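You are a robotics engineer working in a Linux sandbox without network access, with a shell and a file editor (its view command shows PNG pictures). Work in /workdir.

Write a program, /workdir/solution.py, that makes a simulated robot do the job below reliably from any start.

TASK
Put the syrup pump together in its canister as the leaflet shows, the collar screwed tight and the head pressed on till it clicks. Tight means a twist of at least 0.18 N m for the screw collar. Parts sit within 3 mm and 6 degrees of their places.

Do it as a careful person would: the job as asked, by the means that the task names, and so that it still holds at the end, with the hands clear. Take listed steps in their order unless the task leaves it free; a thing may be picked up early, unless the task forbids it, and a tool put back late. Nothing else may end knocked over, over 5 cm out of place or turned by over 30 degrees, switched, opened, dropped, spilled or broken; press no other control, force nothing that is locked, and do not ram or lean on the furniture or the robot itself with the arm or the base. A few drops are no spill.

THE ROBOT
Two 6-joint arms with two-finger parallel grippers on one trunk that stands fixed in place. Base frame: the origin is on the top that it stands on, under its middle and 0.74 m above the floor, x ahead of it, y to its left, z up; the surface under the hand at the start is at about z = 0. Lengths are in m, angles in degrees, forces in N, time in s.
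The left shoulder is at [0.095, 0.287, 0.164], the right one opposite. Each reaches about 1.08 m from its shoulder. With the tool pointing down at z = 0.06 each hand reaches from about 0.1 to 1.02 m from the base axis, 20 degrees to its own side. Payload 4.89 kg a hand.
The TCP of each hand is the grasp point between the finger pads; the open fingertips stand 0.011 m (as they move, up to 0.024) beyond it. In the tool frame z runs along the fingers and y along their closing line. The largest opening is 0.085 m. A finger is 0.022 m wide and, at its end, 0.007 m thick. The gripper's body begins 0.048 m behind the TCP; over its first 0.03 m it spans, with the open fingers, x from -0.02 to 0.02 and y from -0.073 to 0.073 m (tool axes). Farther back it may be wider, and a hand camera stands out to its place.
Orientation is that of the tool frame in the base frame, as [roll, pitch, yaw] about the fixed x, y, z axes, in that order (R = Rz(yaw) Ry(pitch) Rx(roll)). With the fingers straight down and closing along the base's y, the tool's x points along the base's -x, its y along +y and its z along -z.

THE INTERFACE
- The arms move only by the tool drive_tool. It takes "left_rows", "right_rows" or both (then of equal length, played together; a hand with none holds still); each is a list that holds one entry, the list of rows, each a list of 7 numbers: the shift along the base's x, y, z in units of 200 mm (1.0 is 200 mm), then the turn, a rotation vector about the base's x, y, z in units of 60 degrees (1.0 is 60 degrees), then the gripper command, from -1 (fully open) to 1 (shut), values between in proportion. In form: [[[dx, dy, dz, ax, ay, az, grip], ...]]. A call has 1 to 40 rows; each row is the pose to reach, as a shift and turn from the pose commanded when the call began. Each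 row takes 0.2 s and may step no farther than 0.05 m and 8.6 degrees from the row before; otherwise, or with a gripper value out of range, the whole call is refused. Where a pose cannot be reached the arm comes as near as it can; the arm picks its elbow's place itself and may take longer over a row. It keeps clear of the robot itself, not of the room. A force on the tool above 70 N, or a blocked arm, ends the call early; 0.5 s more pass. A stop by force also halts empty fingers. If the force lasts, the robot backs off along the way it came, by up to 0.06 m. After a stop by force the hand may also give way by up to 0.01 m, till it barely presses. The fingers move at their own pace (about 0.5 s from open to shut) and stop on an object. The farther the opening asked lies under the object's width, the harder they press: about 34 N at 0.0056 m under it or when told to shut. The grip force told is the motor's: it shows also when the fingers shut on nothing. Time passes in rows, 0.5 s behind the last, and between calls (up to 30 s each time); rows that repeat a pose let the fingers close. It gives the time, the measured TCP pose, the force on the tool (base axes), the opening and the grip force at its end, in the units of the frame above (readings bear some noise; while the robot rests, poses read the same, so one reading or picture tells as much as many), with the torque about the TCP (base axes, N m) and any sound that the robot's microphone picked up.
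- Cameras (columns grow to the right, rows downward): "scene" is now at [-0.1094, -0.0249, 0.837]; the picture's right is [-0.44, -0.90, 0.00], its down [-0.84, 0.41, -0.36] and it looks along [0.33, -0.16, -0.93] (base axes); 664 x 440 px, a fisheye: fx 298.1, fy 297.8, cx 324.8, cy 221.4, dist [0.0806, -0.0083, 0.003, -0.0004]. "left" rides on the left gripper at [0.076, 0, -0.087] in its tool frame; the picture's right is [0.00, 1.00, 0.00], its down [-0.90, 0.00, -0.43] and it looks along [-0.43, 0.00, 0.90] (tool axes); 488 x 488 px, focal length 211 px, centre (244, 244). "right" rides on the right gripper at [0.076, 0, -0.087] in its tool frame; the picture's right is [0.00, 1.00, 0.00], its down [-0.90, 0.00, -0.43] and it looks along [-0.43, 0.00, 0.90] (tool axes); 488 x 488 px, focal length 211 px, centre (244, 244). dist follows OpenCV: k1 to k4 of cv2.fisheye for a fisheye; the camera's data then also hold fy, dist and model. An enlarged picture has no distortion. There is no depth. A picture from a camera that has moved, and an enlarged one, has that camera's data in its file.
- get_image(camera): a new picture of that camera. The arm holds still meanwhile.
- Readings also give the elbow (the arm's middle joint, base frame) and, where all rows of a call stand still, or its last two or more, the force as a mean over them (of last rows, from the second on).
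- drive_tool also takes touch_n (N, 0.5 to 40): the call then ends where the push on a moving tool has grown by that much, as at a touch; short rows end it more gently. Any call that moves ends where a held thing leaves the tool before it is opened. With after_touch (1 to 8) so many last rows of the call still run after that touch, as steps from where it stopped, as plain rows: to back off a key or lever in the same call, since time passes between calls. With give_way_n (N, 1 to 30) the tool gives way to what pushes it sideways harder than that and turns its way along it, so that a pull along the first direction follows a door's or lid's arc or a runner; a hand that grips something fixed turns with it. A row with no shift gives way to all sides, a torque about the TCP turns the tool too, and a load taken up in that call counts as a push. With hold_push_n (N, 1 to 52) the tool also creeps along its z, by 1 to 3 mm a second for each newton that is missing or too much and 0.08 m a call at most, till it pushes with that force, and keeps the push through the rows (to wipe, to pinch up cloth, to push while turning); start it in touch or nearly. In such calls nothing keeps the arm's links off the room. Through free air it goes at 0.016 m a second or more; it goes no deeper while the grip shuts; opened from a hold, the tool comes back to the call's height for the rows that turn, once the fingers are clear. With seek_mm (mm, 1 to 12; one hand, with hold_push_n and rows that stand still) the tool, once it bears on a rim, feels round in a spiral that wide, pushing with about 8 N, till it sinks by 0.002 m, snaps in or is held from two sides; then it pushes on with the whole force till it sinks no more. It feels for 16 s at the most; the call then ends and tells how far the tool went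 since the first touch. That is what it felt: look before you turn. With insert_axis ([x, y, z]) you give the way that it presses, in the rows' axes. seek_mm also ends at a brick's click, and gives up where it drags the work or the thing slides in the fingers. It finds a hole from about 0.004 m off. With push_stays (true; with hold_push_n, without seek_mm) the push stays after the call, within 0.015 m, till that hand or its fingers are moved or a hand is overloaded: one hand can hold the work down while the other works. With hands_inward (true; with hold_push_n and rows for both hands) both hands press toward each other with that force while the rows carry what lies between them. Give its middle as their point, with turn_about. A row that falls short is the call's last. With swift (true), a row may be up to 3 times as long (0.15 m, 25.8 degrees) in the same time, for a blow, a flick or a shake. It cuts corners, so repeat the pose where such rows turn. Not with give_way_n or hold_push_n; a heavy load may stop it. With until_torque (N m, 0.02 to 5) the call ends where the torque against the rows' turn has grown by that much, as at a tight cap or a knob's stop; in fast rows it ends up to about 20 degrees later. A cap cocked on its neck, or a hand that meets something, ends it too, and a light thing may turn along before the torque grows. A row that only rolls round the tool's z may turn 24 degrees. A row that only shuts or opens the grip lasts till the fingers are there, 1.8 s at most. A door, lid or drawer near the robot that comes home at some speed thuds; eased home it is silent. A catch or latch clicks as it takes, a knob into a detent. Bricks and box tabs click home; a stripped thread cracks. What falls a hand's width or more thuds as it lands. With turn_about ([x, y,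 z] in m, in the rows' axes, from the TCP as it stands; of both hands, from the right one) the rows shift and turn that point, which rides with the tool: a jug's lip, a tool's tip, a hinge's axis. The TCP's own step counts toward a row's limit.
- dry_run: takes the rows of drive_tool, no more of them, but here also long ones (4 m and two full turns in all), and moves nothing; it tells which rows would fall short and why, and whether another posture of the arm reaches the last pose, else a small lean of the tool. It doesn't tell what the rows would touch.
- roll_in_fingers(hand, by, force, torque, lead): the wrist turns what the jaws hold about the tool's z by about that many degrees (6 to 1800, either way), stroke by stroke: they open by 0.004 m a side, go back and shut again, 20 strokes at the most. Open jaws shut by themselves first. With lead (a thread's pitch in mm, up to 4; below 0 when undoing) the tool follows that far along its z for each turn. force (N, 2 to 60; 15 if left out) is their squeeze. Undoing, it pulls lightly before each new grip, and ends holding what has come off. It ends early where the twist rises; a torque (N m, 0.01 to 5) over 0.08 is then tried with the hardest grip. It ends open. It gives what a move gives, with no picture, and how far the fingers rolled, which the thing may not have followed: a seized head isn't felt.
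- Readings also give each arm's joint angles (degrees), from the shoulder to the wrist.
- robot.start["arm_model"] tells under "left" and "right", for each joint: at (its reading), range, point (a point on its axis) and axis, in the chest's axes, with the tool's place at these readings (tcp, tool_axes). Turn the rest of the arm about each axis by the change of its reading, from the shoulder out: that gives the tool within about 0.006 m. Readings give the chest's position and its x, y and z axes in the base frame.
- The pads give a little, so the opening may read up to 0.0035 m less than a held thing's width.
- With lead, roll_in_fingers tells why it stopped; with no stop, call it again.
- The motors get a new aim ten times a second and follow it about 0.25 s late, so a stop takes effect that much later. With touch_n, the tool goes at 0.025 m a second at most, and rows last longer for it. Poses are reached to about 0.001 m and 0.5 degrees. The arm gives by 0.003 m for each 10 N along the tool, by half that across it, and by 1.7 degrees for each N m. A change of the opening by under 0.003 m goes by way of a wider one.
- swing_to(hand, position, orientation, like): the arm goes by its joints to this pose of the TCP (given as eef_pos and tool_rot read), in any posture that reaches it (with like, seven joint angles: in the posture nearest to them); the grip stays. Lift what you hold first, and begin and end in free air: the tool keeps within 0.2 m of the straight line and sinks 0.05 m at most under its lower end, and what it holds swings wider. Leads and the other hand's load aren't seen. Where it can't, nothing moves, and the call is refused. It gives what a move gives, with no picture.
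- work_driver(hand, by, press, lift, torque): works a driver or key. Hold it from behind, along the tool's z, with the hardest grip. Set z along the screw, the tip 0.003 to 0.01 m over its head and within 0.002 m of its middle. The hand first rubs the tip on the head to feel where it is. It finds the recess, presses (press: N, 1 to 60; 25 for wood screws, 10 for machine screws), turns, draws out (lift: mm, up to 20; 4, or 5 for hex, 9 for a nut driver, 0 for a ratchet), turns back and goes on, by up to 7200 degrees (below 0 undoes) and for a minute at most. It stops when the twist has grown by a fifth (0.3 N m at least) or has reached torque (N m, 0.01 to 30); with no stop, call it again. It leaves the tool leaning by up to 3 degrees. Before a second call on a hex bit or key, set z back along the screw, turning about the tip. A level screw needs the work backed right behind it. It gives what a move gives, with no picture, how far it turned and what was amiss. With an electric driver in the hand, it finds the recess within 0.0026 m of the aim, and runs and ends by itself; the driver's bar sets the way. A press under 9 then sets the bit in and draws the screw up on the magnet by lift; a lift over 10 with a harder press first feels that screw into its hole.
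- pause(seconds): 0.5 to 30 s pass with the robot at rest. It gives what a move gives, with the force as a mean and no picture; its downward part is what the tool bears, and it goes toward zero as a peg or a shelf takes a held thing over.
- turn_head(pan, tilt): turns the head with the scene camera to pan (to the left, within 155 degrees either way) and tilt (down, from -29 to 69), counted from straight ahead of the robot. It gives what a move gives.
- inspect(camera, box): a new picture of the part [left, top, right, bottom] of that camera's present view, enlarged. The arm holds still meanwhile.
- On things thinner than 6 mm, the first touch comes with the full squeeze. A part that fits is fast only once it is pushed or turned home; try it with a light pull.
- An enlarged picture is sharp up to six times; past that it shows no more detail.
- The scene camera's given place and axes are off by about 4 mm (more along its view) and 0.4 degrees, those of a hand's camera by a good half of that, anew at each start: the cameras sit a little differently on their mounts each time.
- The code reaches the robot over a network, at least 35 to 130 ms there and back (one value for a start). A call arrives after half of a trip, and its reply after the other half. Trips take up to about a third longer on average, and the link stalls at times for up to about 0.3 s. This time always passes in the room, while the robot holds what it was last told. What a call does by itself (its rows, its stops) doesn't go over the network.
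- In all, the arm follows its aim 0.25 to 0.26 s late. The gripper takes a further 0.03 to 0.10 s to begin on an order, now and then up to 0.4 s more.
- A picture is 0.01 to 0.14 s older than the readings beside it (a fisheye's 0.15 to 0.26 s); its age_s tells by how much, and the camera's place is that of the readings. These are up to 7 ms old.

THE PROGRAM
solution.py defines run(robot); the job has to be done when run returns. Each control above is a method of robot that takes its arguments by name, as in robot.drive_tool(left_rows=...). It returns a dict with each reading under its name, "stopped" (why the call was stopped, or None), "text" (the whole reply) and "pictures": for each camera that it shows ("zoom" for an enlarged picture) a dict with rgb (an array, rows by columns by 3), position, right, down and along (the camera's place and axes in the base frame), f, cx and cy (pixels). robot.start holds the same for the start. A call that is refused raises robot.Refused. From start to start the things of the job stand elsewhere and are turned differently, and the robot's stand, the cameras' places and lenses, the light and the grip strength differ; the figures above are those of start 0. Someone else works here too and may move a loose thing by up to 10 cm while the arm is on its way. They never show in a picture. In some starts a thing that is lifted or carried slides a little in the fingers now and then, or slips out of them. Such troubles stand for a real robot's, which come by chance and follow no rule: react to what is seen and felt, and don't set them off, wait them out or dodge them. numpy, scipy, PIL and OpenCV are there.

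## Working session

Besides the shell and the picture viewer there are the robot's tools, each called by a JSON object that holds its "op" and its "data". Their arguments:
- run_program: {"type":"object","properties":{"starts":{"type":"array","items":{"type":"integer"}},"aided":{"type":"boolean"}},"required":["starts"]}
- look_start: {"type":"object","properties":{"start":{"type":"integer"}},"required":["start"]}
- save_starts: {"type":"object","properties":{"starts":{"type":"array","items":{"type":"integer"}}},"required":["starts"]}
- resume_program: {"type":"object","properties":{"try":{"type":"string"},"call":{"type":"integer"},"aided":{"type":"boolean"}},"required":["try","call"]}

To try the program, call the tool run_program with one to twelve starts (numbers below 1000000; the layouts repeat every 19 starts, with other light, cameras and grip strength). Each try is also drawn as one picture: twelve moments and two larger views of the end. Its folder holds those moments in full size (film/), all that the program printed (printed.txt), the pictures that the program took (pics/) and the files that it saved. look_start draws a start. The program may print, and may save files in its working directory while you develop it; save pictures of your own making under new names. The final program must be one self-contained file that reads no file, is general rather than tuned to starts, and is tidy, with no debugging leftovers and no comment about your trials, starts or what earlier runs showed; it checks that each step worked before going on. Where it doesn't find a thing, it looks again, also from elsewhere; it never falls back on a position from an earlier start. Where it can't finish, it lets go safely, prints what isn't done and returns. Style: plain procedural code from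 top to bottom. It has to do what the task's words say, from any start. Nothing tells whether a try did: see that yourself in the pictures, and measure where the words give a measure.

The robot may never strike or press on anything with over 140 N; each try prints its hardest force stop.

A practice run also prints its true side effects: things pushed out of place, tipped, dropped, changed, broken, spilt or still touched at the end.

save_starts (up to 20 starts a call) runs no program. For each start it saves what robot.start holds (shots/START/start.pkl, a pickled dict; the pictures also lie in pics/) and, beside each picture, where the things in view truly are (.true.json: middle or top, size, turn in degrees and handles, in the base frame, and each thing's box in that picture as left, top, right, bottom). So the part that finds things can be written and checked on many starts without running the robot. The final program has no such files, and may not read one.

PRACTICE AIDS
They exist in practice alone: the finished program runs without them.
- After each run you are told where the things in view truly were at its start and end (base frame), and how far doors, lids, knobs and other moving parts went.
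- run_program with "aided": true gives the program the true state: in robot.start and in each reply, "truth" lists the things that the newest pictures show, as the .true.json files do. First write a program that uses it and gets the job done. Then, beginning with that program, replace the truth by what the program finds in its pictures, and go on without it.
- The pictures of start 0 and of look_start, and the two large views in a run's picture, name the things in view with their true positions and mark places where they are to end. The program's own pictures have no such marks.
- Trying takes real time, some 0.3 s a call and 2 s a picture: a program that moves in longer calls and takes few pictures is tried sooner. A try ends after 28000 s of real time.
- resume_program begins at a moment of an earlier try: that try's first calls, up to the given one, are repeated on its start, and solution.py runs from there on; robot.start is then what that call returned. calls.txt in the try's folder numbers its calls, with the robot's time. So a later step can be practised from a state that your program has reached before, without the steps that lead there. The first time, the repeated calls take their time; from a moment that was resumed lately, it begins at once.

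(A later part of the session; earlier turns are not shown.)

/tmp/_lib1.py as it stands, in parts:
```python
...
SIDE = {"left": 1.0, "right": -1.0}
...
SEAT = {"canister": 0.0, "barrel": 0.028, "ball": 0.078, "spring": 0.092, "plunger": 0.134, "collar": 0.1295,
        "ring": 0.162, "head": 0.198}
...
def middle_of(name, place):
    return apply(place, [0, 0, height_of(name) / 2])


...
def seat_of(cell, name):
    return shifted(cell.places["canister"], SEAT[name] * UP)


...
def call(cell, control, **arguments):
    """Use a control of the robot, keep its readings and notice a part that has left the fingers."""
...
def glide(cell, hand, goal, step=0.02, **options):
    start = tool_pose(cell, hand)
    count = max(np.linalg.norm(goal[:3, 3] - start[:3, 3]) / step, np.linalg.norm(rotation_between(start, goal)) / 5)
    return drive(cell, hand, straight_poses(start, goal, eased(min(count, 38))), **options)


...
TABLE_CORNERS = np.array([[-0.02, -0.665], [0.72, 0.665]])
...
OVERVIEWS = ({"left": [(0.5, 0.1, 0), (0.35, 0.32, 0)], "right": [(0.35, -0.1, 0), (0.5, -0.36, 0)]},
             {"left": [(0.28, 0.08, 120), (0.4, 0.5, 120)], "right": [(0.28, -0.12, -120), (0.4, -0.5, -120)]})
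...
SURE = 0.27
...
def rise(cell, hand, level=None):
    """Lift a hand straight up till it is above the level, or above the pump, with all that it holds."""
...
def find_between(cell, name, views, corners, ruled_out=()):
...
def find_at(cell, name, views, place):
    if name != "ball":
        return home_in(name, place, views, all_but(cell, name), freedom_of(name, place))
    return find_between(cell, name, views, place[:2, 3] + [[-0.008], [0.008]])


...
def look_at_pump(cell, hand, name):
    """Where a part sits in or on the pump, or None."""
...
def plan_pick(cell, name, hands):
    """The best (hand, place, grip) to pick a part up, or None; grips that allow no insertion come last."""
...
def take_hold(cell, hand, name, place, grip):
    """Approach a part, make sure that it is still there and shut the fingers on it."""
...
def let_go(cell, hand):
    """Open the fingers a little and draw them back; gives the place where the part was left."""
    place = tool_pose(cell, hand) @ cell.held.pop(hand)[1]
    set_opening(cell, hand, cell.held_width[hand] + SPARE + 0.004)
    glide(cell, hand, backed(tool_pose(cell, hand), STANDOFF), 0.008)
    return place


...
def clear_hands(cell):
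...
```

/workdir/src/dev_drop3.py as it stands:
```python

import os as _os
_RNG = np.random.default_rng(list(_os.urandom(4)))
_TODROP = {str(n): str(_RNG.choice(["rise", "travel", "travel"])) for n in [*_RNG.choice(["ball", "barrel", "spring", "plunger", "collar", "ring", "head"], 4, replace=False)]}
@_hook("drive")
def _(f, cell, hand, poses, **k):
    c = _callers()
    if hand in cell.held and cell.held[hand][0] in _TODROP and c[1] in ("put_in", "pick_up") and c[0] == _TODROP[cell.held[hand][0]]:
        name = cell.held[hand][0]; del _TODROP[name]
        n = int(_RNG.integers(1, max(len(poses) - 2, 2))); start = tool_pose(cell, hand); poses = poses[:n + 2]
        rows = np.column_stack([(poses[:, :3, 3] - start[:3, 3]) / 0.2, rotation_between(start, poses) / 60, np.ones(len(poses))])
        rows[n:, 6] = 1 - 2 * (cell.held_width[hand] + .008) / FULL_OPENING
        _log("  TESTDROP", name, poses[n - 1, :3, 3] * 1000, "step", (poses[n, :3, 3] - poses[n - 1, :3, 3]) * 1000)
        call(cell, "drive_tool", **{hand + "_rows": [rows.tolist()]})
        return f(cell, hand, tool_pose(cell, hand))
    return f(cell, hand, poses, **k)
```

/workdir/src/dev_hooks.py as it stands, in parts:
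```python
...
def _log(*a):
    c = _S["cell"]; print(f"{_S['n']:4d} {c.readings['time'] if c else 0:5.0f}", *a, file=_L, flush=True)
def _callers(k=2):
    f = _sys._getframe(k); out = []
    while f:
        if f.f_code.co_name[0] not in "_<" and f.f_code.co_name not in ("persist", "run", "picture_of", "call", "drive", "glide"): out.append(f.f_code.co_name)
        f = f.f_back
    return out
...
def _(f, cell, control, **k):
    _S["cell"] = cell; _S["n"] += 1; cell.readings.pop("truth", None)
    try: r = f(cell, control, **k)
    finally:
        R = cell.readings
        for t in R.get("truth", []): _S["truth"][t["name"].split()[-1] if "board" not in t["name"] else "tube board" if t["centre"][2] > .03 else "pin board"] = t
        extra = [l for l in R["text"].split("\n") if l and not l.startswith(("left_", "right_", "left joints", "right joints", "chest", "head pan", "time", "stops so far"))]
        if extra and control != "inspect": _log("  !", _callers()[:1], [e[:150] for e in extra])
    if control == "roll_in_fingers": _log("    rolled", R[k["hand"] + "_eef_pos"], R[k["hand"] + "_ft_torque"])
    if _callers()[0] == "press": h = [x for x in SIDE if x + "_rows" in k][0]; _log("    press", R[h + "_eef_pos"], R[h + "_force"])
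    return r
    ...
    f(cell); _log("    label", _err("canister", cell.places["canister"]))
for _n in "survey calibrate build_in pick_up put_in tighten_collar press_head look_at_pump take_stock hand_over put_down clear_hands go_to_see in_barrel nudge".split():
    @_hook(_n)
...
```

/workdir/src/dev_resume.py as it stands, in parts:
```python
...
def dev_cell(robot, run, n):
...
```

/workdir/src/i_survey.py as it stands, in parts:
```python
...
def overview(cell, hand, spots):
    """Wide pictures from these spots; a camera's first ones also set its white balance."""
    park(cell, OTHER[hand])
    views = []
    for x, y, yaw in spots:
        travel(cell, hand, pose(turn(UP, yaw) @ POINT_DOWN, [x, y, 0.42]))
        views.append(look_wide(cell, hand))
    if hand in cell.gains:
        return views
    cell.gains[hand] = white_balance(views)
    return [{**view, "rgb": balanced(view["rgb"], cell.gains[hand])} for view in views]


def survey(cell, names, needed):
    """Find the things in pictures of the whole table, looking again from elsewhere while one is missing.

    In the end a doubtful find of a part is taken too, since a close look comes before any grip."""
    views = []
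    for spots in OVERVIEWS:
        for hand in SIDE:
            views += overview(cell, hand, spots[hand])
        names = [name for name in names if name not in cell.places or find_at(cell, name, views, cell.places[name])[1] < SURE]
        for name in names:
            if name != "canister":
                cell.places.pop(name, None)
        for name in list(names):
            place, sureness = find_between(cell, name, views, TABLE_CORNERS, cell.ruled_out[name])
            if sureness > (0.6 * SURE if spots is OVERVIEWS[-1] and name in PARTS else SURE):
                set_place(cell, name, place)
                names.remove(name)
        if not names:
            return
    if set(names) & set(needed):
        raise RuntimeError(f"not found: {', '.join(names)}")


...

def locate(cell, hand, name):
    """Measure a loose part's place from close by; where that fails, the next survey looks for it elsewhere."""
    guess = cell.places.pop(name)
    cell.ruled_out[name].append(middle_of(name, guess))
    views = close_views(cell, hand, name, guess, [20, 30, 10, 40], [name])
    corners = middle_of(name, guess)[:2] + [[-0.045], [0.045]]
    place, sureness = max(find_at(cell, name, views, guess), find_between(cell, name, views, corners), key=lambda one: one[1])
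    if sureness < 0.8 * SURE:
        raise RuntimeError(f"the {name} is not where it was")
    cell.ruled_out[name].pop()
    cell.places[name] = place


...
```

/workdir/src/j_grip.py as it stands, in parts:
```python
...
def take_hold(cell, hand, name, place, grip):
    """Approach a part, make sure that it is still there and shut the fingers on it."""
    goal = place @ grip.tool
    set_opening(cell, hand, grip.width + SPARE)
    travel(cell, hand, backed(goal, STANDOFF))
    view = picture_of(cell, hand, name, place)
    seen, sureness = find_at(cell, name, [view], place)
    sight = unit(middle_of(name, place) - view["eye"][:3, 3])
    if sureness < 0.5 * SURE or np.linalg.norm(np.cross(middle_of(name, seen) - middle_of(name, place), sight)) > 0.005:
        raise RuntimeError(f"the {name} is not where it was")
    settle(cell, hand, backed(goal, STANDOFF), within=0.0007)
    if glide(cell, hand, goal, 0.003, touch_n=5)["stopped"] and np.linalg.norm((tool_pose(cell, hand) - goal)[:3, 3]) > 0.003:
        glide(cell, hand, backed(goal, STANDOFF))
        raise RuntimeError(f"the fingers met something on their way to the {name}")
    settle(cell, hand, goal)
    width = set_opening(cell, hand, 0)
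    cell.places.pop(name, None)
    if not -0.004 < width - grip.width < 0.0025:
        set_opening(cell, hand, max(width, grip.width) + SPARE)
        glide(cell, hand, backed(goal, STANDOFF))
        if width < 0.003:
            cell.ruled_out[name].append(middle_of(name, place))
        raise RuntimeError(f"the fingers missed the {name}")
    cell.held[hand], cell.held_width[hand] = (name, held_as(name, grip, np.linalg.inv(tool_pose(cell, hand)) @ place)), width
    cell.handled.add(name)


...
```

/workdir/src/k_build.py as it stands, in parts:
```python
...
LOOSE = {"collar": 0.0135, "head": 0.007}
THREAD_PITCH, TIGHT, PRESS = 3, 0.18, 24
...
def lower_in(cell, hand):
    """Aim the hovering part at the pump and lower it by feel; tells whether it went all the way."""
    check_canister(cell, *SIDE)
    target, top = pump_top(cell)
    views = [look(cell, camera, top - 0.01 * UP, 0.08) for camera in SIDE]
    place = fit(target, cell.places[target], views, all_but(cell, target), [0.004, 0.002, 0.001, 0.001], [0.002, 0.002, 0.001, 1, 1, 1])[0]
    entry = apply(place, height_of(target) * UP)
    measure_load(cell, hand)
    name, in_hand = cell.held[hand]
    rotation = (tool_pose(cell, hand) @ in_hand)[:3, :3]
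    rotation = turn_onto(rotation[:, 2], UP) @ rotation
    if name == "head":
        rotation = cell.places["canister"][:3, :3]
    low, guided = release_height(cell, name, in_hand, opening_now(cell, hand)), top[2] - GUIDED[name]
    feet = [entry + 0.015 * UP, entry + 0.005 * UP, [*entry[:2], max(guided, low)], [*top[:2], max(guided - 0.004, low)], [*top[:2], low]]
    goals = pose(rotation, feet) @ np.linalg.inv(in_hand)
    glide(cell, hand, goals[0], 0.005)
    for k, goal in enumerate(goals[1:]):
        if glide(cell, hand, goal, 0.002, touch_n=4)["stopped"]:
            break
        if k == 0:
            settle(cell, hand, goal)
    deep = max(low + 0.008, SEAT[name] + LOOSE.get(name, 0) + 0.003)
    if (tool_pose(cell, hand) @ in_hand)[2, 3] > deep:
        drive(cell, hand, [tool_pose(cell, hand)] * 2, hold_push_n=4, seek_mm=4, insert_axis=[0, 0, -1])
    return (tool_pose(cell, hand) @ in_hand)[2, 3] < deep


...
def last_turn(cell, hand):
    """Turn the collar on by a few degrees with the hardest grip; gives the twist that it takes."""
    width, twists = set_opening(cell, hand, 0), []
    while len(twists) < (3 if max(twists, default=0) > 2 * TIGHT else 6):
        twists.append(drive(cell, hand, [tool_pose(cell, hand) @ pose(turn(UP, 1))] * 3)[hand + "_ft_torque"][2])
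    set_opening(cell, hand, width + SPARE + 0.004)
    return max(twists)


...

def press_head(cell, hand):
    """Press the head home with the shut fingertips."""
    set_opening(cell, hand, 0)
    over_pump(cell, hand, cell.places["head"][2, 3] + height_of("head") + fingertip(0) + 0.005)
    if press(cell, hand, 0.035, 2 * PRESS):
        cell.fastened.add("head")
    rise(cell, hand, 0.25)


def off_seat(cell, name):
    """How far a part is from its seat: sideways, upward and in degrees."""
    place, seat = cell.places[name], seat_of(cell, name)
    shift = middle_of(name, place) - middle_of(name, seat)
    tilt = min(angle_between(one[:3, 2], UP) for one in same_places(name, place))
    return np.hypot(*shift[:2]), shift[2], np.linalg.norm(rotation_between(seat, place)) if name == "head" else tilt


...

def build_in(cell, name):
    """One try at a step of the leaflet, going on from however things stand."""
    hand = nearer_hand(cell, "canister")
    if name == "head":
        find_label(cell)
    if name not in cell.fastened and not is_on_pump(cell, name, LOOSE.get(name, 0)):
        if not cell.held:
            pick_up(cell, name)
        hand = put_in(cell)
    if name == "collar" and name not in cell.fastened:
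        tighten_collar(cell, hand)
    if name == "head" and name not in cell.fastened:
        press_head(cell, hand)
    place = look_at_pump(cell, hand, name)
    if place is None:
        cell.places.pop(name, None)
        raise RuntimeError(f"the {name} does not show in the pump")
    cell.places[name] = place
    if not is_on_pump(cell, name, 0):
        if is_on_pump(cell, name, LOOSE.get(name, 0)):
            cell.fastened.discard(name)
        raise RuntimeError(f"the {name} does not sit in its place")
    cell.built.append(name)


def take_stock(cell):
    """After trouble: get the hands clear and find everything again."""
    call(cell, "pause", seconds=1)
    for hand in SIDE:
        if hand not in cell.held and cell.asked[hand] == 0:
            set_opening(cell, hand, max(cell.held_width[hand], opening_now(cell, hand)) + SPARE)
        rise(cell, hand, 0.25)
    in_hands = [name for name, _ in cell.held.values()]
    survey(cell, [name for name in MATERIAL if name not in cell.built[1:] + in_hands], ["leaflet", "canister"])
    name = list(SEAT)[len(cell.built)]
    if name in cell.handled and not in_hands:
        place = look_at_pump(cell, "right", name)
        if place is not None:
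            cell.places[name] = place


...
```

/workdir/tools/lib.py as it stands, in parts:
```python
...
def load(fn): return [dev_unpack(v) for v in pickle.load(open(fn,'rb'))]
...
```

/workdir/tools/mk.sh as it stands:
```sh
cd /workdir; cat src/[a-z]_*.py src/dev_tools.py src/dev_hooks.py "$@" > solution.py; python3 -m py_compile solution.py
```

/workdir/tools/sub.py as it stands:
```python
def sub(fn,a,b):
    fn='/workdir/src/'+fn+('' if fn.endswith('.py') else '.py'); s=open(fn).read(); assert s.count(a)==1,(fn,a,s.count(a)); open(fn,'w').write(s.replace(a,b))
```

View /tmp/show.png

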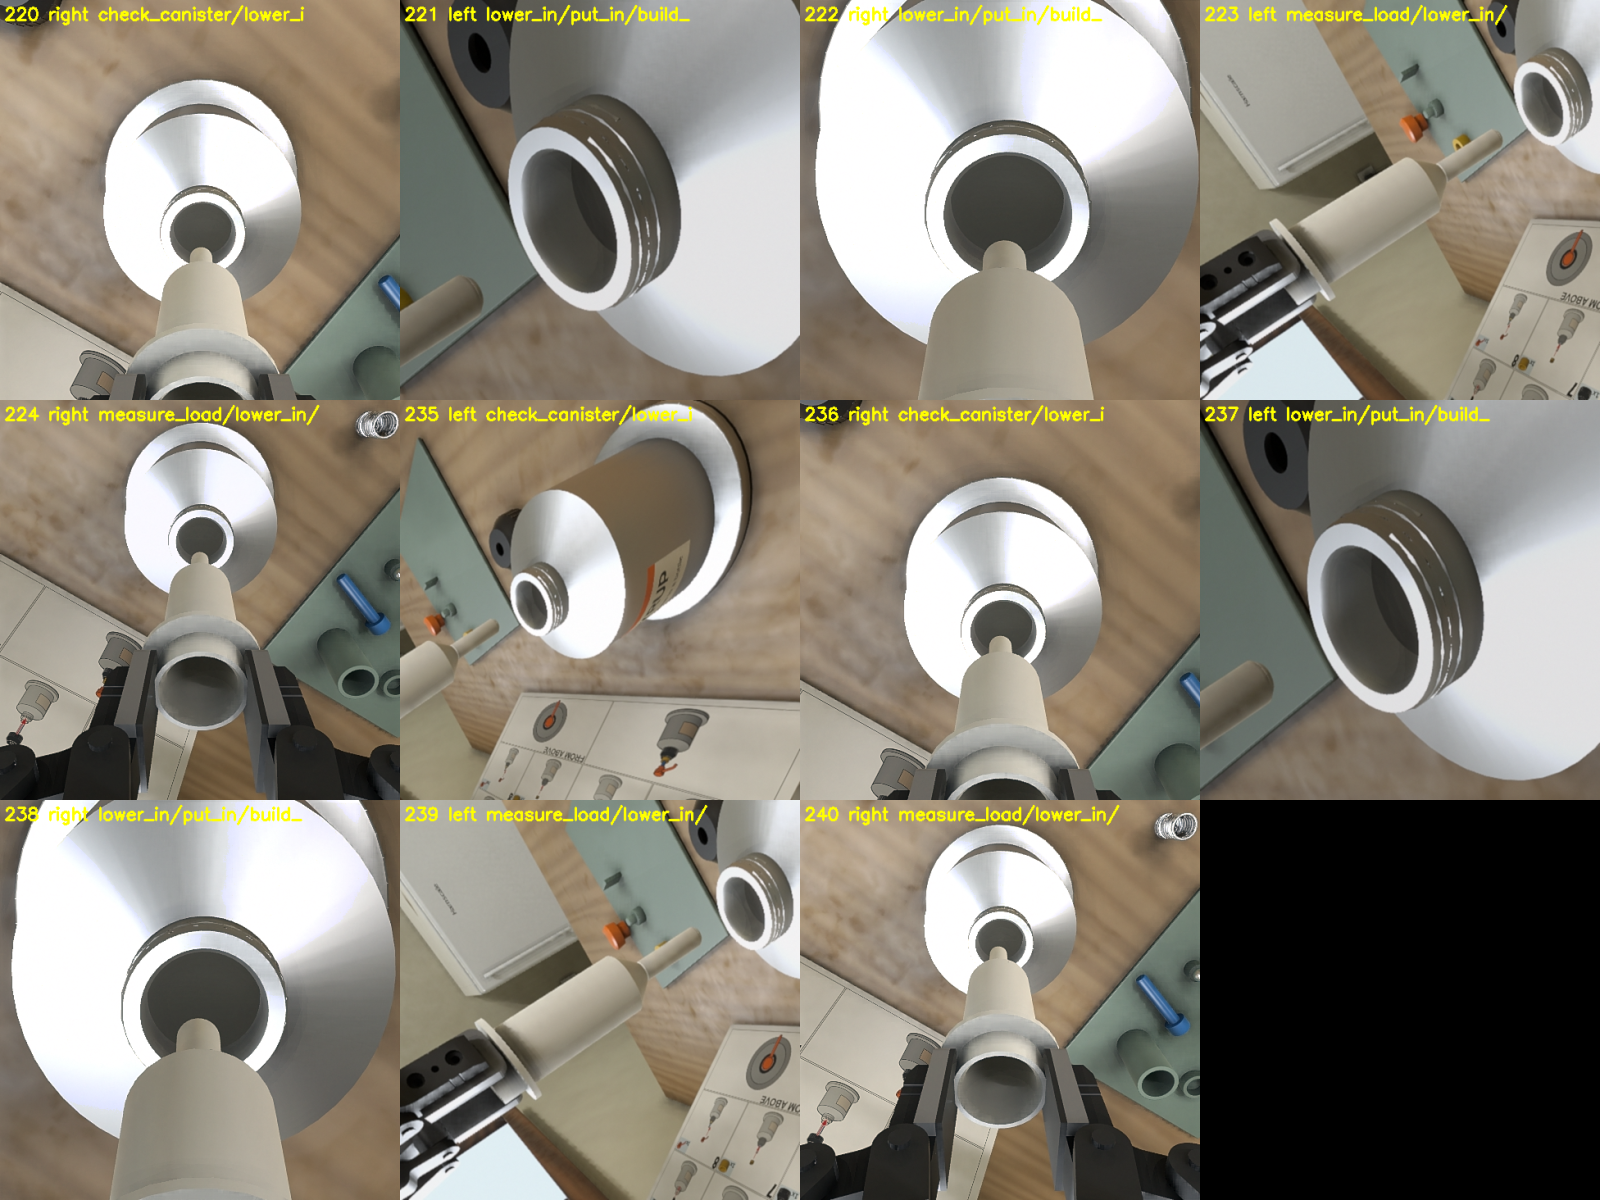

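```bash
cd /workdir; cp -r src old/src_ctx7a
python3 - <<'E'
exec(open('tools/sub.py').read())
sub('k_build','''    deep = max(low + 0.008, SEAT[name] + LOOSE.get(name, 0) + 0.003)
''','''    deep = max(low + 0.008, guided - 0.03, SEAT[name] + LOOSE.get(name, 0) + 0.003)
''')
sub('k_build','''    while len(twists) < (3 if max(twists, default=0) > 2 * TIGHT else 6):
''','''    while len(twists) < 6 and max(twists, default=0) < 2 * TIGHT:
''')
sub('k_build','''def build_in(cell, name):
''','''def find_on_pump(cell, hand, name):
    cell.places.pop(name, None)
    place = look_at_pump(cell, hand, name)
    if place is None:
        raise RuntimeError(f"the {name} does not show in the pump")
    cell.places[name] = place


def straighten_head(cell, hand):
    """The plunger has some play and may stay leaning: then grip the head again and set it upright."""
    for _ in range(3):
        sideways, _, degrees = off_seat(cell, "head")
        plan = plan_pick(cell, "head", [hand]) if sideways > 0.0018 or degrees > 4 else None
        if plan is None:
            return
        take_hold(cell, hand, "head", *plan[1:])
        glide(cell, hand, seat_of(cell, "head") @ np.linalg.inv(cell.held[hand][1]), 0.001)
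        cell.places["head"] = let_go(cell, hand)
        rise(cell, hand, 0.25)
        find_on_pump(cell, hand, "head")


def build_in(cell, name):
''')
sub('k_build','''    cell.places.pop(name, None)
    place = look_at_pump(cell, hand, name)
    if place is None:
        raise RuntimeError(f"the {name} does not show in the pump")
    cell.places[name] = place


def straighten''','''    place = look_at_pump(cell, hand, name)
    if place is None:
        cell.places.pop(name, None)
        raise RuntimeError(f"the {name} does not show in the pump")
    cell.places[name] = place


def straighten''')
sub('k_build','''        press_head(cell, hand)
    place = look_at_pump(cell, hand, name)
    if place is None:
        cell.places.pop(name, None)
        raise RuntimeError(f"the {name} does not show in the pump")
    cell.places[name] = place
''','''        press_head(cell, hand)
    find_on_pump(cell, hand, name)
    if name == "head":
        straighten_head(cell, hand)
''')
sub('k_build','''    call(cell, "pause", seconds=1)
    for hand in SIDE:
''','''    call(cell, "pause", seconds=1)
    cell.held = {hand: load for hand, load in cell.held.items() if load[0] not in cell.fastened}
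    for hand in SIDE:
''')
sub('i_survey','''    views = []
    for spots in OVERVIEWS:
''','''    views, before = [], dict(cell.places)
    for spots in OVERVIEWS:
''')
sub('i_survey','''            place, sureness = find_between(cell, name, views, TABLE_CORNERS, cell.ruled_out[name])
''','''            found = [find_between(cell, name, views, TABLE_CORNERS, cell.ruled_out[name])]
            if name in before:
                found.append(find_at(cell, name, views, before[name]))
            place, sureness = max(found, key=lambda one: one[1])
''')
sub('i_survey','''def locate(cell, hand, name):
    """Measure a loose part's place from close by; where that fails, the next survey looks for it elsewhere."""
    guess = cell.places.pop(name)
    cell.ruled_out[name].append(middle_of(name, guess))
''','''def rule_out(cell, name, place):
    """Make the next survey look for a part elsewhere."""
    cell.places.pop(name, None)
    cell.ruled_out[name].append(middle_of(name, place))


def locate(cell, hand, name):
    """Measure a loose part's place from close by; where that fails, the place stays ruled out."""
    guess = cell.places[name]
    rule_out(cell, name, guess)
''')
sub('j_grip','''> 0.005:
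        raise RuntimeError(f"the {name} is not where it was")
''','''> 0.005:
        if sureness < SURE:
            rule_out(cell, name, place)
        raise RuntimeError(f"the {name} is not where it was")
''')
sub('j_grip','''            cell.ruled_out[name].append(middle_of(name, place))
''','''            rule_out(cell, name, place)
''')
sub('dev_hooks','''    if _callers()[0] == "press":''','''    if _callers()[0] == "last_turn": h = [x for x in SIDE if x + "_rows" in k][0]; _log("    twist", R[h + "_ft_torque"], R[h + "_force"])
    if _callers()[0] == "press":''')
sub('dev_hooks','in_barrel nudge"','in_barrel nudge take_hold"')
E
sed -n '/^def find_on_pump/,/^def persist/p' src/k_build.py
```

```text
def find_on_pump(cell, hand, name):
    place = look_at_pump(cell, hand, name)
    if place is None:
        cell.places.pop(name, None)
        raise RuntimeError(f"the {name} does not show in the pump")
    cell.places[name] = place


def straighten_head(cell, hand):
    """The plunger has some play and may stay leaning: then grip the head again and set it upright."""
    for _ in range(3):
        sideways, _, degrees = off_seat(cell, "head")
        plan = plan_pick(cell, "head", [hand]) if sideways > 0.0018 or degrees > 4 else None
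        if plan is None:
            return
        take_hold(cell, hand, "head", *plan[1:])
        glide(cell, hand, seat_of(cell, "head") @ np.linalg.inv(cell.held[hand][1]), 0.001)
        cell.places["head"] = let_go(cell, hand)
        rise(cell, hand, 0.25)
        find_on_pump(cell, hand, "head")


def build_in(cell, name):
    """One try at a step of the leaflet, going on from however things stand."""
    hand = nearer_hand(cell, "canister")
    if name == "head":
        find_label(cell)
    if name not in cell.fastened and not is_on_pump(cell, name, LOOSE.get(name, 0)):
        if not cell.held:
            pick_up(cell, name)
        hand = put_in(cell)
    if name == "collar" and name not in cell.fastened:
        tighten_collar(cell, hand)
    if name == "head" and name not in cell.fastened:
        press_head(cell, hand)
    find_on_pump(cell, hand, name)
    if name == "head":
        straighten_head(cell, hand)
    if not is_on_pump(cell, name, 0):
        if is_on_pump(cell, name, LOOSE.get(name, 0)):
            cell.fastened.discard(name)
        raise RuntimeError(f"the {name} does not sit in its place")
    cell.built.append(name)


def take_stock(cell):
    """After trouble: get the hands clear and find everything again."""
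    call(cell, "pause", seconds=1)
    cell.held = {hand: load for hand, load in cell.held.items() if load[0] not in cell.fastened}
    for hand in SIDE:
        if hand not in cell.held and cell.asked[hand] == 0:
            set_opening(cell, hand, max(cell.held_width[hand], opening_now(cell, hand)) + SPARE)
        rise(cell, hand, 0.25)
    in_hands = [name for name, _ in cell.held.values()]
    survey(cell, [name for name in MATERIAL if name not in cell.built[1:] + in_hands], ["leaflet", "canister"])
    name = list(SEAT)[len(cell.built)]
    if name in cell.handled and not in_hands:
        place = look_at_pump(cell, "right", name)
        if place is not None:
            cell.places[name] = place


def persist(cell, step, *arguments):
```

```bash
cd /workdir; python3 - <<'E'
exec(open('tools/sub.py').read())
sub('k_build','''    if name == "head":
        straighten_head(cell, hand)
''','''    if "head" in cell.fastened:
        straighten_head(cell, hand)
''')
E
cat > /tmp/r3.py <<'E'
def tr(cell, tag):
    call(cell, "get_image", camera="right"); T = _S["truth"]; print(tag, *[(n[:3], T[n]["centre"], T[n]["tilt"], T[n]["yaw"]) for n in ("canister", "plunger", "head")])
def dev_main(robot):
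    cell = dev_cell(robot, "038_start55", 665)
    tr(cell, "held")
    hand = "right"
    cell.fastened.add("head")
    let_go(cell, hand); cell.places["head"] = seat_of(cell, "head"); rise(cell, hand, .25); tr(cell, "back")
    find_on_pump(cell, hand, "head"); print(off_seat(cell, "head"))
    straighten_head(cell, hand); print(off_seat(cell, "head")); tr(cell, "done")
    clear_hands(cell)
E
bash tools/mk.sh src/dev_resume.py /tmp/r3.py
```

```text
(no output)
```

{"op": "resume_program", "data": {"try": "038_start55", "call": 665, "aided": true}}

```text
start 55: the program ran to its end; ended at 1286 s after 30 calls; force stops 0; side effects: none; picture: runs/040_start55/film.png
truly, at the start (base frame, m): syrup canister middle [0.333, -0.05, 0.072], turned -90.0 degrees; pump barrel middle [0.348, 0.069, 0.015], turned 138.0 degrees; steel spring middle [0.444, 0.28, 0.029], turned -38.0 degrees; pump plunger middle [0.233, 0.032, 0.038], turned -130.0 degrees; portion ring middle [0.267, -0.198, 0.007], turned -48.0 degrees; screw collar middle [0.459, -0.141, 0.017], turned -169.0 degrees; pump head middle [0.365, -0.494, 0.023], turned -10.0 degrees; leaflet middle [0.614, -0.035, 0.133], turned -92.0 degrees; parts board middle [0.296, -0.366, 0.017], turned -102.0 degrees; parts board middle [0.344, 0.233, 0.042], turned -83.0 degrees
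truly, at the end (base frame, m): syrup canister middle [0.333, -0.05, 0.072], turned -92.0 degrees; pump plunger middle [0.333, -0.05, 0.172], turned -79.0 degrees; portion ring middle [0.333, -0.05, 0.169], turned 29.0 degrees; screw collar middle [0.333, -0.05, 0.146], turned 9.0 degrees; pump head middle [0.304, -0.048, 0.212], turned -92.0 degrees
held ('can', [0.333, -0.05, 0.072], 0, -92.0) ('plu', [0.334, -0.051, 0.172], 1, -79.0) ('hea', [0.305, -0.05, 0.212], 1, -92.0)
back ('can', [0.333, -0.05, 0.072], 0, -92.0) ('plu', [0.331, -0.05, 0.172], 3, -79.0) ('hea', [0.301, -0.049, 0.211], 3, -92.0)
(np.float64(0.00337181097662258), np.float64(0.00045537005447707224), np.float64(3.965428706261086))
(np.float64(0.001036605108502291), np.float64(0.00026576027305694194), np.float64(0.9145918030430612))
done ('can', [0.333, -0.05, 0.072], 0, -92.0) ('plu', [0.333, -0.05, 0.172], 0, -79.0) ('hea', [0.304, -0.048, 0.212], 0, -92.0)
```

```bash
cd /workdir; bash tools/mk.sh src/dev_drop3.py
```

```text
(no output)
```

{"op": "run_program", "data": {"starts": [57,58,60,66,67,69], "aided": true}}

```text
start 57: the program ran to its end; ended at 1235 s after 727 calls; force stops 0; side effects: none; picture: runs/041_start57/film.png
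truly, at the start (base frame, m): syrup canister middle [0.372, 0.05, 0.072], turned -165.0 degrees; pump barrel middle [0.374, 0.18, 0.015], turned 80.0 degrees; valve ball middle [0.318, 0.26, 0.027], turned -90.0 degrees; steel spring middle [0.131, 0.205, 0.021], turned 9.0 degrees; pump plunger middle [0.462, 0.159, 0.009], turned -178.0 degrees; portion ring middle [0.431, -0.07, 0.007], turned 164.0 degrees; screw collar middle [0.247, -0.198, 0.025], turned 158.0 degrees; pump head middle [0.223, -0.104, 0.015], turned -99.0 degrees; parts board middle [0.358, 0.32, 0.042], turned -90.0 degrees; leaflet middle [0.592, 0.103, 0.133], turned -91.0 degrees; parts board middle [0.308, -0.259, 0.017], turned -102.0 degrees
truly, at the end (base frame, m): syrup canister middle [0.372, 0.05, 0.072], turned -168.0 degrees; pump barrel middle [0.372, 0.049, 0.093], turned -36.0 degrees; valve ball middle [0.372, 0.049, 0.085], turned 145.0 degrees; pump plunger middle [0.372, 0.05, 0.172], turned -74.0 degrees; portion ring middle [0.372, 0.05, 0.169], turned -179.0 degrees; screw collar middle [0.372, 0.05, 0.146], turned -57.0 degrees; pump head middle [0.367, 0.078, 0.212], turned -168.0 degrees
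Trouble: the ball slipped out of the fingers.
Trouble: the plunger slipped out of the fingers.
Trouble: the collar slipped out of the fingers.
Trouble: the collar slipped out of the fingers.
The collar is tightened to 0.59 N m.
Trouble: the head slipped out of the fingers.
The pump is put together; its head sits 0.4 mm and 1.0 degrees off.

start 58: the program ran to its end; ended at 1343 s after 730 calls; force stops 0; side effects: none; picture: runs/041_start58/film.png
truly, at the start (base frame, m): syrup canister middle [0.334, -0.099, 0.072], turned 54.0 degrees; pump barrel middle [0.46, 0.18, 0.023], turned 77.0 degrees; valve ball middle [0.315, 0.137, 0.027], turned -91.0 degrees; steel spring middle [0.364, 0.305, 0.029], turned -89.0 degrees; pump plunger middle [0.181, 0.226, 0.009], turned 179.0 degrees; screw collar middle [0.241, -0.343, 0.025], turned 53.0 degrees; pump head middle [0.362, -0.399, 0.023], turned -76.0 degrees; leaflet middle [0.614, -0.107, 0.133], turned -91.0 degrees; parts board middle [0.356, 0.196, 0.042], turned -91.0 degrees; parts board middle [0.32, -0.413, 0.017], turned -113.0 degrees
truly, at the end (base frame, m): syrup canister middle [0.333, -0.099, 0.072], turned 52.0 degrees; pump barrel middle [0.333, -0.099, 0.093], turned -50.0 degrees; valve ball middle [0.333, -0.099, 0.085], turned 158.0 degrees; steel spring middle [0.333, -0.099, 0.113], turned -122.0 degrees; pump plunger middle [0.333, -0.099, 0.172], turned 165.0 degrees; portion ring middle [0.333, -0.1, 0.169], turned -108.0 degrees; screw collar middle [0.333, -0.099, 0.146], turned -53.0 degrees; pump head middle [0.356, -0.117, 0.212], turned 52.0 degrees; parts board middle [0.32, -0.413, 0.017], turned -113.0 degrees
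Trouble: the ball slipped out of the fingers.
Trouble: the spring slipped out of the fingers.
Trouble: there is no room to grip the spring.
Trouble: the plunger slipped out of the fingers.
The collar is tightened to 0.55 N m.
Trouble: the ring slipped out of the fingers.
Trouble: the head slipped out of the fingers.
The pump is put together; its head sits 0.4 mm and 1.2 degrees off.

start 60: the program ran to its end; ended at 1304 s after 686 calls; force stops 0; side effects: none; picture: runs/041_start60/film.png
truly, at the start (base frame, m): syrup canister middle [0.4, 0.022, 0.072], turned -3.0 degrees; pump barrel middle [0.419, 0.232, 0.022], turned 86.0 degrees; steel spring middle [0.226, 0.091, 0.021], turned 146.0 degrees; pump plunger middle [0.276, 0.071, 0.038], turned -94.0 degrees; portion ring middle [0.246, -0.051, 0.007], turned -113.0 degrees; screw collar middle [0.235, -0.28, 0.025], turned -60.0 degrees; pump head middle [0.461, -0.311, 0.018], turned 60.0 degrees; leaflet middle [0.602, 0.103, 0.133], turned -93.0 degrees; parts board middle [0.307, -0.271, 0.017], turned -77.0 degrees; parts board middle [0.341, 0.334, 0.042], turned -94.0 degrees
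truly, at the end (base frame, m): syrup canister middle [0.4, 0.022, 0.072], turned -3.0 degrees; pump barrel middle [0.4, 0.022, 0.093], turned -77.0 degrees; pump plunger middle [0.4, 0.022, 0.172], turned -57.0 degrees; portion ring middle [0.399, 0.022, 0.169], turned -149.0 degrees; screw collar middle [0.4, 0.022, 0.146], turned 104.0 degrees; pump head middle [0.398, -0.007, 0.212], turned -3.0 degrees
Trouble: the ball slipped out of the fingers.
Trouble: the plunger slipped out of the fingers.
Trouble: the collar slipped out of the fingers.
The collar is tightened to 0.33 N m.
Trouble: the ring slipped out of the fingers.
The pump is put together; its head sits 0.8 mm and 0.5 degrees off.

start 66: the program ran to its end; ended at 751 s after 611 calls; force stops 0; side effects: pump ball on the floor; picture: runs/041_start66/film.png
truly, at the start (base frame, m): syrup canister middle [0.378, -0.051, 0.072], turned 135.0 degrees; pump barrel middle [0.249, 0.262, 0.023], turned 5.0 degrees; steel spring middle [0.237, 0.032, 0.021], turned -63.0 degrees; pump plunger middle [0.333, 0.188, 0.046], turned -164.0 degrees; portion ring middle [0.432, -0.414, 0.015], turned -126.0 degrees; screw collar middle [0.339, -0.219, 0.017], turned 124.0 degrees; pump head middle [0.388, -0.534, 0.018], turned -6.0 degrees; leaflet middle [0.631, -0.131, 0.133], turned -89.0 degrees; parts board middle [0.356, 0.208, 0.042], turned -88.0 degrees; parts board middle [0.341, -0.411, 0.017], turned -75.0 degrees
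truly, at the end (base frame, m): syrup canister middle [0.378, -0.051, 0.072], turned 135.0 degrees; pump barrel middle [0.378, -0.051, 0.093], turned -44.0 degrees; steel spring middle [0.237, 0.032, 0.021], turned -63.0 degrees; pump plunger middle [0.333, 0.189, 0.046], turned -163.0 degrees; portion ring middle [0.432, -0.414, 0.015], turned -126.0 degrees; screw collar middle [0.339, -0.219, 0.017], turned 124.0 degrees; pump head middle [0.388, -0.534, 0.018], turned -6.0 degrees; parts board middle [0.341, -0.411, 0.017], turned -75.0 degrees
Trouble: the ball slipped out of the fingers.
Trouble: the ball was not found.
Trouble: the ball was not found.
Trouble: the ball was not found.
Trouble: the ball was not found.
Trouble: the ball was not found.
Trouble: the ball was not found.
Trouble: the ball was not found.
Giving up, as the step failed again and again. Not done: ball, spring, plunger, collar, ring, head.

start 67: the program ran to its end; ended at 1373 s after 709 calls; force stops 0; side effects: none; picture: runs/041_start67/film.png
truly, at the start (base frame, m): syrup canister middle [0.279, -0.047, 0.072], turned 102.0 degrees; pump barrel middle [0.358, -0.179, 0.015], turned 31.0 degrees; steel spring middle [0.147, 0.128, 0.029], turned 136.0 degrees; pump plunger middle [0.345, 0.334, 0.046], turned 85.0 degrees; portion ring middle [0.394, -0.041, 0.007], turned 89.0 degrees; screw collar middle [0.213, -0.423, 0.025], turned -64.0 degrees; pump head middle [0.202, -0.188, 0.015], turned 88.0 degrees; leaflet middle [0.556, -0.151, 0.133], turned -93.0 degrees; parts board middle [0.305, -0.378, 0.017], turned -91.0 degrees
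truly, at the end (base frame, m): syrup canister middle [0.279, -0.047, 0.072], turned 102.0 degrees; pump plunger middle [0.279, -0.047, 0.172], turned 179.0 degrees; portion ring middle [0.279, -0.047, 0.169], turned 136.0 degrees; screw collar middle [0.279, -0.047, 0.146], turned 138.0 degrees; pump head middle [0.307, -0.041, 0.212], turned 103.0 degrees
Trouble: the barrel slipped out of the fingers.
Trouble: the ball slipped out of the fingers.
Trouble: the collar is not where it was.
Trouble: the collar slipped out of the fingers.
The collar is tightened to 0.41 N m.
Trouble: the ring slipped out of the fingers.
The pump is put together; its head sits 0.7 mm and 1.8 degrees off.

start 69: the program ran to its end; ended at 1455 s after 757 calls; force stops 0; side effects: none; picture: runs/041_start69/film.png
truly, at the start (base frame, m): syrup canister middle [0.296, -0.026, 0.072], turned 111.0 degrees; pump barrel middle [0.217, 0.155, 0.023], turned 62.0 degrees; steel spring middle [0.428, 0.245, 0.029], turned -47.0 degrees; pump plunger middle [0.422, 0.305, 0.046], turned 170.0 degrees; portion ring middle [0.376, -0.251, 0.015], turned -3.0 degrees; screw collar middle [0.2, -0.277, 0.021], turned -63.0 degrees; pump head middle [0.266, -0.203, 0.017], turned -163.0 degrees; leaflet middle [0.607, -0.059, 0.133], turned -87.0 degrees; parts board middle [0.348, -0.34, 0.017], turned -82.0 degrees; parts board middle [0.325, 0.221, 0.042], turned -94.0 degrees
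truly, at the end (base frame, m): syrup canister middle [0.295, -0.026, 0.072], turned 110.0 degrees; steel spring middle [0.296, -0.025, 0.113], turned -155.0 degrees; pump plunger middle [0.296, -0.026, 0.172], turned 55.0 degrees; portion ring middle [0.295, -0.025, 0.169], turned -155.0 degrees; screw collar middle [0.295, -0.026, 0.146], turned -7.0 degrees; pump head middle [0.323, -0.016, 0.212], turned 110.0 degrees
Trouble: the barrel slipped out of the fingers.
Trouble: the ball slipped out of the fingers.
Trouble: the collar slipped out of the fingers.
The collar is tightened to 0.52 N m.
Trouble: the ring is not where it was.
Trouble: the ring is not where it was.
Trouble: the head slipped out of the fingers.
The pump is put together; its head sits 0.8 mm and 2.0 degrees off.
```

```bash
cd /workdir; for d in runs/0*_start*; do [ -f $d/log.txt ] || continue; if grep -q "ball slipped" $d/log.txt; then echo "== $d"; awk '/TESTDROP ball/{print} /ball slipped/{f=1; print} f&&/find_between \[.survey.\] ball/{print; f=0}' $d/log.txt | cut -c1-150; fi; done
```

```text
== runs/025_start19
 156   251   TESTDROP ball [353.4 187.8 231.3] step [  5.5 -17.3   0.1]
 158   254   TROUBLE the ball slipped out of the fingers ['put_in', 'travel', 'drive', 'call']
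 190   276     find_between ['survey'] ball 0.33 at [426.  96.   6.] tilt 0.0 err [ 68. -82.  -1.] ttilt 16
== runs/025_start22
 149   253   TESTDROP ball [340.5 223.8 237.8] step [ 5.2 -8.   1.3]
 151   257   TROUBLE the ball slipped out of the fingers ['put_in', 'travel', 'drive', 'call']
 183   280     find_between ['survey'] ball 0.40 at [346. -26.   6.] tilt 0.0 err [300.  83.  -1.] ttilt 29
== runs/025_start26
 154   257   TESTDROP ball [251.   65.8 223. ] step [-2.4 -8.8  0.3]
 156   261   TROUBLE the ball slipped out of the fingers ['put_in', 'travel', 'drive', 'call']
 188   283     find_between ['survey'] ball 0.42 at [248.  58.   6.] tilt 0.0 err [-3. -2. -1.] ttilt 12
== runs/025_start31
 142   252   TESTDROP ball [300.8  77.6 226.2] step [  1.1 -19.4  -0.4]
 144   255   TROUBLE the ball slipped out of the fingers ['put_in', 'travel', 'drive', 'call']
 176   277     find_between ['survey'] ball 0.34 at [250. -80.   6.] tilt 0.0 err [ -49. -139.   -1.] ttilt 13
== runs/025_start37
 148   243   TESTDROP ball [309.9  78.2 225.3] step [ -7.5 -26.7  -0.2]
 150   246   TROUBLE the ball slipped out of the fingers ['put_in', 'travel', 'drive', 'call']
 182   266     find_between ['survey'] ball 0.39 at [302.  40.   6.] tilt 0.0 err [-2. -2. -1.] ttilt 69
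== runs/026_start19
 150   255   TESTDROP ball
 152   257   TROUBLE the ball slipped out of the fingers ['build_in', 'set_opening', 'drive', 'call']
 184   280     find_between ['survey'] ball 0.18 at [492.  -88.5   6. ] tilt 0.0 err [ 126.  -216.5   -1. ] ttilt 2
== runs/026_start22
 148   262   TESTDROP ball
 150   264   TROUBLE the ball slipped out of the fingers ['build_in', 'set_opening', 'drive', 'call']
 183   290     find_between ['survey'] ball 0.35 at [352.5  85.5   6. ] tilt 0.0 err [-1.5  0.5 -1. ] ttilt 1
== runs/026_start24
 145   248   TESTDROP ball
 147   250   TROUBLE the ball slipped out of the fingers ['build_in', 'set_opening', 'drive', 'call']
 179   270     find_between ['survey'] ball 0.31 at [368.5 144.5   6. ] tilt 0.0 err [-0.5  0.5 -1. ] ttilt 6
== runs/026_start31
 143   257   TESTDROP ball
 145   259   TROUBLE the ball slipped out of the fingers ['build_in', 'set_opening', 'drive', 'call']
 177   280     find_between ['survey'] ball 0.41 at [289.5  54.5   6. ] tilt 0.0 err [-0.5  0.5 -1. ] ttilt 0
== runs/026_start32
 209   353   TESTDROP ball
 211   354   TROUBLE the ball slipped out of the fingers ['build_in', 'set_opening', 'drive', 'call']
 243   377     find_between ['survey'] ball 0.40 at [308.  27.   6.] tilt 0.0 err [-0.  0. -1.] ttilt 1
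== runs/030_start40
 228   406   TESTDROP ball [291.7 203.9 117.1] step [ 0.  0. 20.]
 230   408   TROUBLE the ball slipped out of the fingers ['pick_up', 'rise', 'glide', 'drive', 'call']
 262   433     find_between ['survey'] ball 0.40 at [426.5 -11.    6. ] tilt 0.0 err [-0.5  1.  -1. ] ttilt 34
== runs/030_start41
 204   359   TESTDROP ball [332.7 236.8 234.3] step [ 7.  -9.7  2.2]
 206   363   TROUBLE the ball slipped out of the fingers ['put_in', 'travel', 'drive', 'call']
 238   386     find_between ['survey'] ball 0.22 at [339.  227.5  14. ] tilt 0.0 err [-3.   0.5 -1. ] ttilt 10
== runs/030_start42
 152   261   TESTDROP ball [300.2 172.2 240.9] step [ 18.7 -26.6   6.5]
 154   264   TROUBLE the ball slipped out of the fingers ['put_in', 'travel', 'drive', 'call']
 186   284     find_between ['survey'] ball 0.38 at [264.5 -92.    6. ] tilt 0.0 err [-1.5  1.  -1. ] ttilt 131
== runs/030_start43
 255   399   TESTDROP ball [259.8 293.4 158.4] step [ 0.  0. 20.]
 257   402   TROUBLE the ball slipped out of the fingers ['pick_up', 'rise', 'glide', 'drive', 'call']
 289   425     find_between ['survey'] ball 0.22 at [368.5 233.5  14. ] tilt 0.0 err [-357.5 -559.5  747. ] ttilt 60
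== runs/030_start44
 144   253   TESTDROP ball [324.8 233.8 237. ] step [  8.1 -30.8   1.8]
 146   256   TROUBLE the ball slipped out of the fingers ['put_in', 'travel', 'drive', 'call']
 178   276     find_between ['survey'] ball 0.48 at [336.5 198.    6. ] tilt 0.0 err [ 0.5  0.  -1. ] ttilt 116
== runs/030_start45
 157   264   TESTDROP ball [261.9 122.7 217.1] step [-0.5 -5.4  0.8]
 159   267   TROUBLE the ball slipped out of the fingers ['put_in', 'travel', 'drive', 'call']
 191   290     find_between ['survey'] ball 0.52 at [293.5 104.5  14. ] tilt 0.0 err [ 0.5  0.5 -1. ] ttilt 176
== runs/037_start46
 144   256   TESTDROP ball [314.7 169.6 237.2] step [  6.4 -15.6   0.8]
 146   260   TROUBLE the ball slipped out of the fingers ['put_in', 'travel', 'drive', 'call']
 178   284     find_between ['survey'] ball 0.51 at [322.5 151.    6. ] tilt 0.0 err [-0.5  1.  -1. ] ttilt 18
== runs/037_start48
 212   337   TESTDROP ball [258.5  62.6 233.3] step [  3.9 -12.8  -0.3]
 214   341   TROUBLE the ball slipped out of the fingers ['put_in', 'travel', 'drive', 'call']
 246   363     find_between ['survey'] ball 0.45 at [266.   31.5   6. ] tilt 0.0 err [-0.   0.5 -1. ] ttilt 5
== runs/037_start49
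 154   269   TESTDROP ball [312.2 125.3 217.5] step [  4.4 -22.8   2.8]
 156   271   TROUBLE the ball slipped out of the fingers ['put_in', 'travel', 'drive', 'call']
 188   294     find_between ['survey'] ball 0.55 at [313.5 111.   14. ] tilt 0.0 err [-0.5  1.  -1. ] ttilt 5
== runs/037_start50
 224   378   TESTDROP ball [280.3 165.6 156.9] step [ 0.  0. 20.]
 226   381   TROUBLE the ball slipped out of the fingers ['pick_up', 'rise', 'glide', 'drive', 'call']
 258   403     find_between ['survey'] ball 0.19 at [428.  235.5  14. ] tilt 0.0 err [ 705.  1208.5  747. ] ttilt 77
== runs/037_start51
 195   335   TESTDROP ball [325.9 224.3  83.9] step [ 0.  0. 14.]
 197   338   TROUBLE the ball slipped out of the fingers ['pick_up', 'rise', 'glide', 'drive', 'call']
 229   361     find_between ['survey'] ball 0.41 at [325.5 225.   26. ] tilt 0.0 err [ 0.5  1.  -1. ] ttilt 10
== runs/038_start52
 204   365   TESTDROP ball [321.1 145.3 237.5] step [  7.2 -13.3   2.2]
 206   368   TROUBLE the ball slipped out of the fingers ['put_in', 'travel', 'drive', 'call']
 238   392     find_between ['survey'] ball 0.49 at [325.5 130.5   6. ] tilt 0.0 err [-0.5  0.5 -1. ] ttilt 16
== runs/038_start55
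 231   386   TESTDROP ball [314.3 163.7 217.5] step [  4.8 -12.6   2.9]
 233   389   TROUBLE the ball slipped out of the fingers ['put_in', 'travel', 'drive', 'call']
 265   410     find_between ['survey'] ball 0.39 at [353.5  31.    6. ] tilt 0.0 err [ 0.5  1.  -1. ] ttilt 59
== runs/038_start56
 146   259   TESTDROP ball [319.2 179.4  84.4] step [ 0.  0. 14.]
 148   261   TROUBLE the ball slipped out of the fingers ['pick_up', 'rise', 'glide', 'drive', 'call']
 180   283     find_between ['survey'] ball 0.46 at [318.  179.5  26. ] tilt 0.0 err [-1.   0.5 -1. ] ttilt 6
== runs/041_start57
 146   242   TESTDROP ball [318.4 260.6 137.9] step [ 0.  0. 20.]
 148   245   TROUBLE the ball slipped out of the fingers ['pick_up', 'rise', 'glide', 'drive', 'call']
 180   268     find_between ['survey'] ball 0.49 at [391.5 376.   14. ] tilt 0.0 err [ 0.5  0.  -1. ] ttilt 91
== runs/041_start58
 148   262   TESTDROP ball [341.2  37.2 230.4] step [  2.5 -34.5  -0.7]
 150   265   TROUBLE the ball slipped out of the fingers ['put_in', 'travel', 'drive', 'call']
 182   289     find_between ['survey'] ball 0.57 at [345.5  -8.5   6. ] tilt 0.0 err [ 1.5  0.5 -1. ] ttilt 140
== runs/041_start60
 148   265   TESTDROP ball [379.8 145.1 239.4] step [  4.4 -13.8  -1.4]
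 150   270   TROUBLE the ball slipped out of the fingers ['put_in', 'travel', 'drive', 'call']
 182   291     find_between ['survey'] ball 0.34 at [384.  132.5   6. ] tilt 0.0 err [-1.  -1.5 -1. ] ttilt 6
== runs/041_start66
 138   247   TESTDROP ball [318.5 148.8 137. ] step [ 0.  0. 20.]
 140   250   TROUBLE the ball slipped out of the fingers ['pick_up', 'rise', 'glide', 'drive', 'call']
 172   274     find_between ['survey'] ball 0.15 at [236.  43.   6.] tilt 0.0 err [ 696. -456.  739.] ttilt 34
== runs/041_start67
 205   326   TESTDROP ball [244.8 101.7 230.8] step [  7.6 -19.    1.9]
 207   329   TROUBLE the ball slipped out of the fingers ['put_in', 'travel', 'drive', 'call']
 239   350     find_between ['survey'] ball 0.44 at [253.  83.   6.] tilt 0.0 err [-0.  0. -1.] ttilt 13
== runs/041_start69
 197   353   TESTDROP ball [281.3 165.  147.3] step [ 0.   0.  17.5]
 199   356   TROUBLE the ball slipped out of the fingers ['pick_up', 'rise', 'glide', 'drive', 'call']
 231   378     find_between ['survey'] ball 0.50 at [291.5 144.   14. ] tilt 0.0 err [-1.5  1.  -1. ] ttilt 114
```

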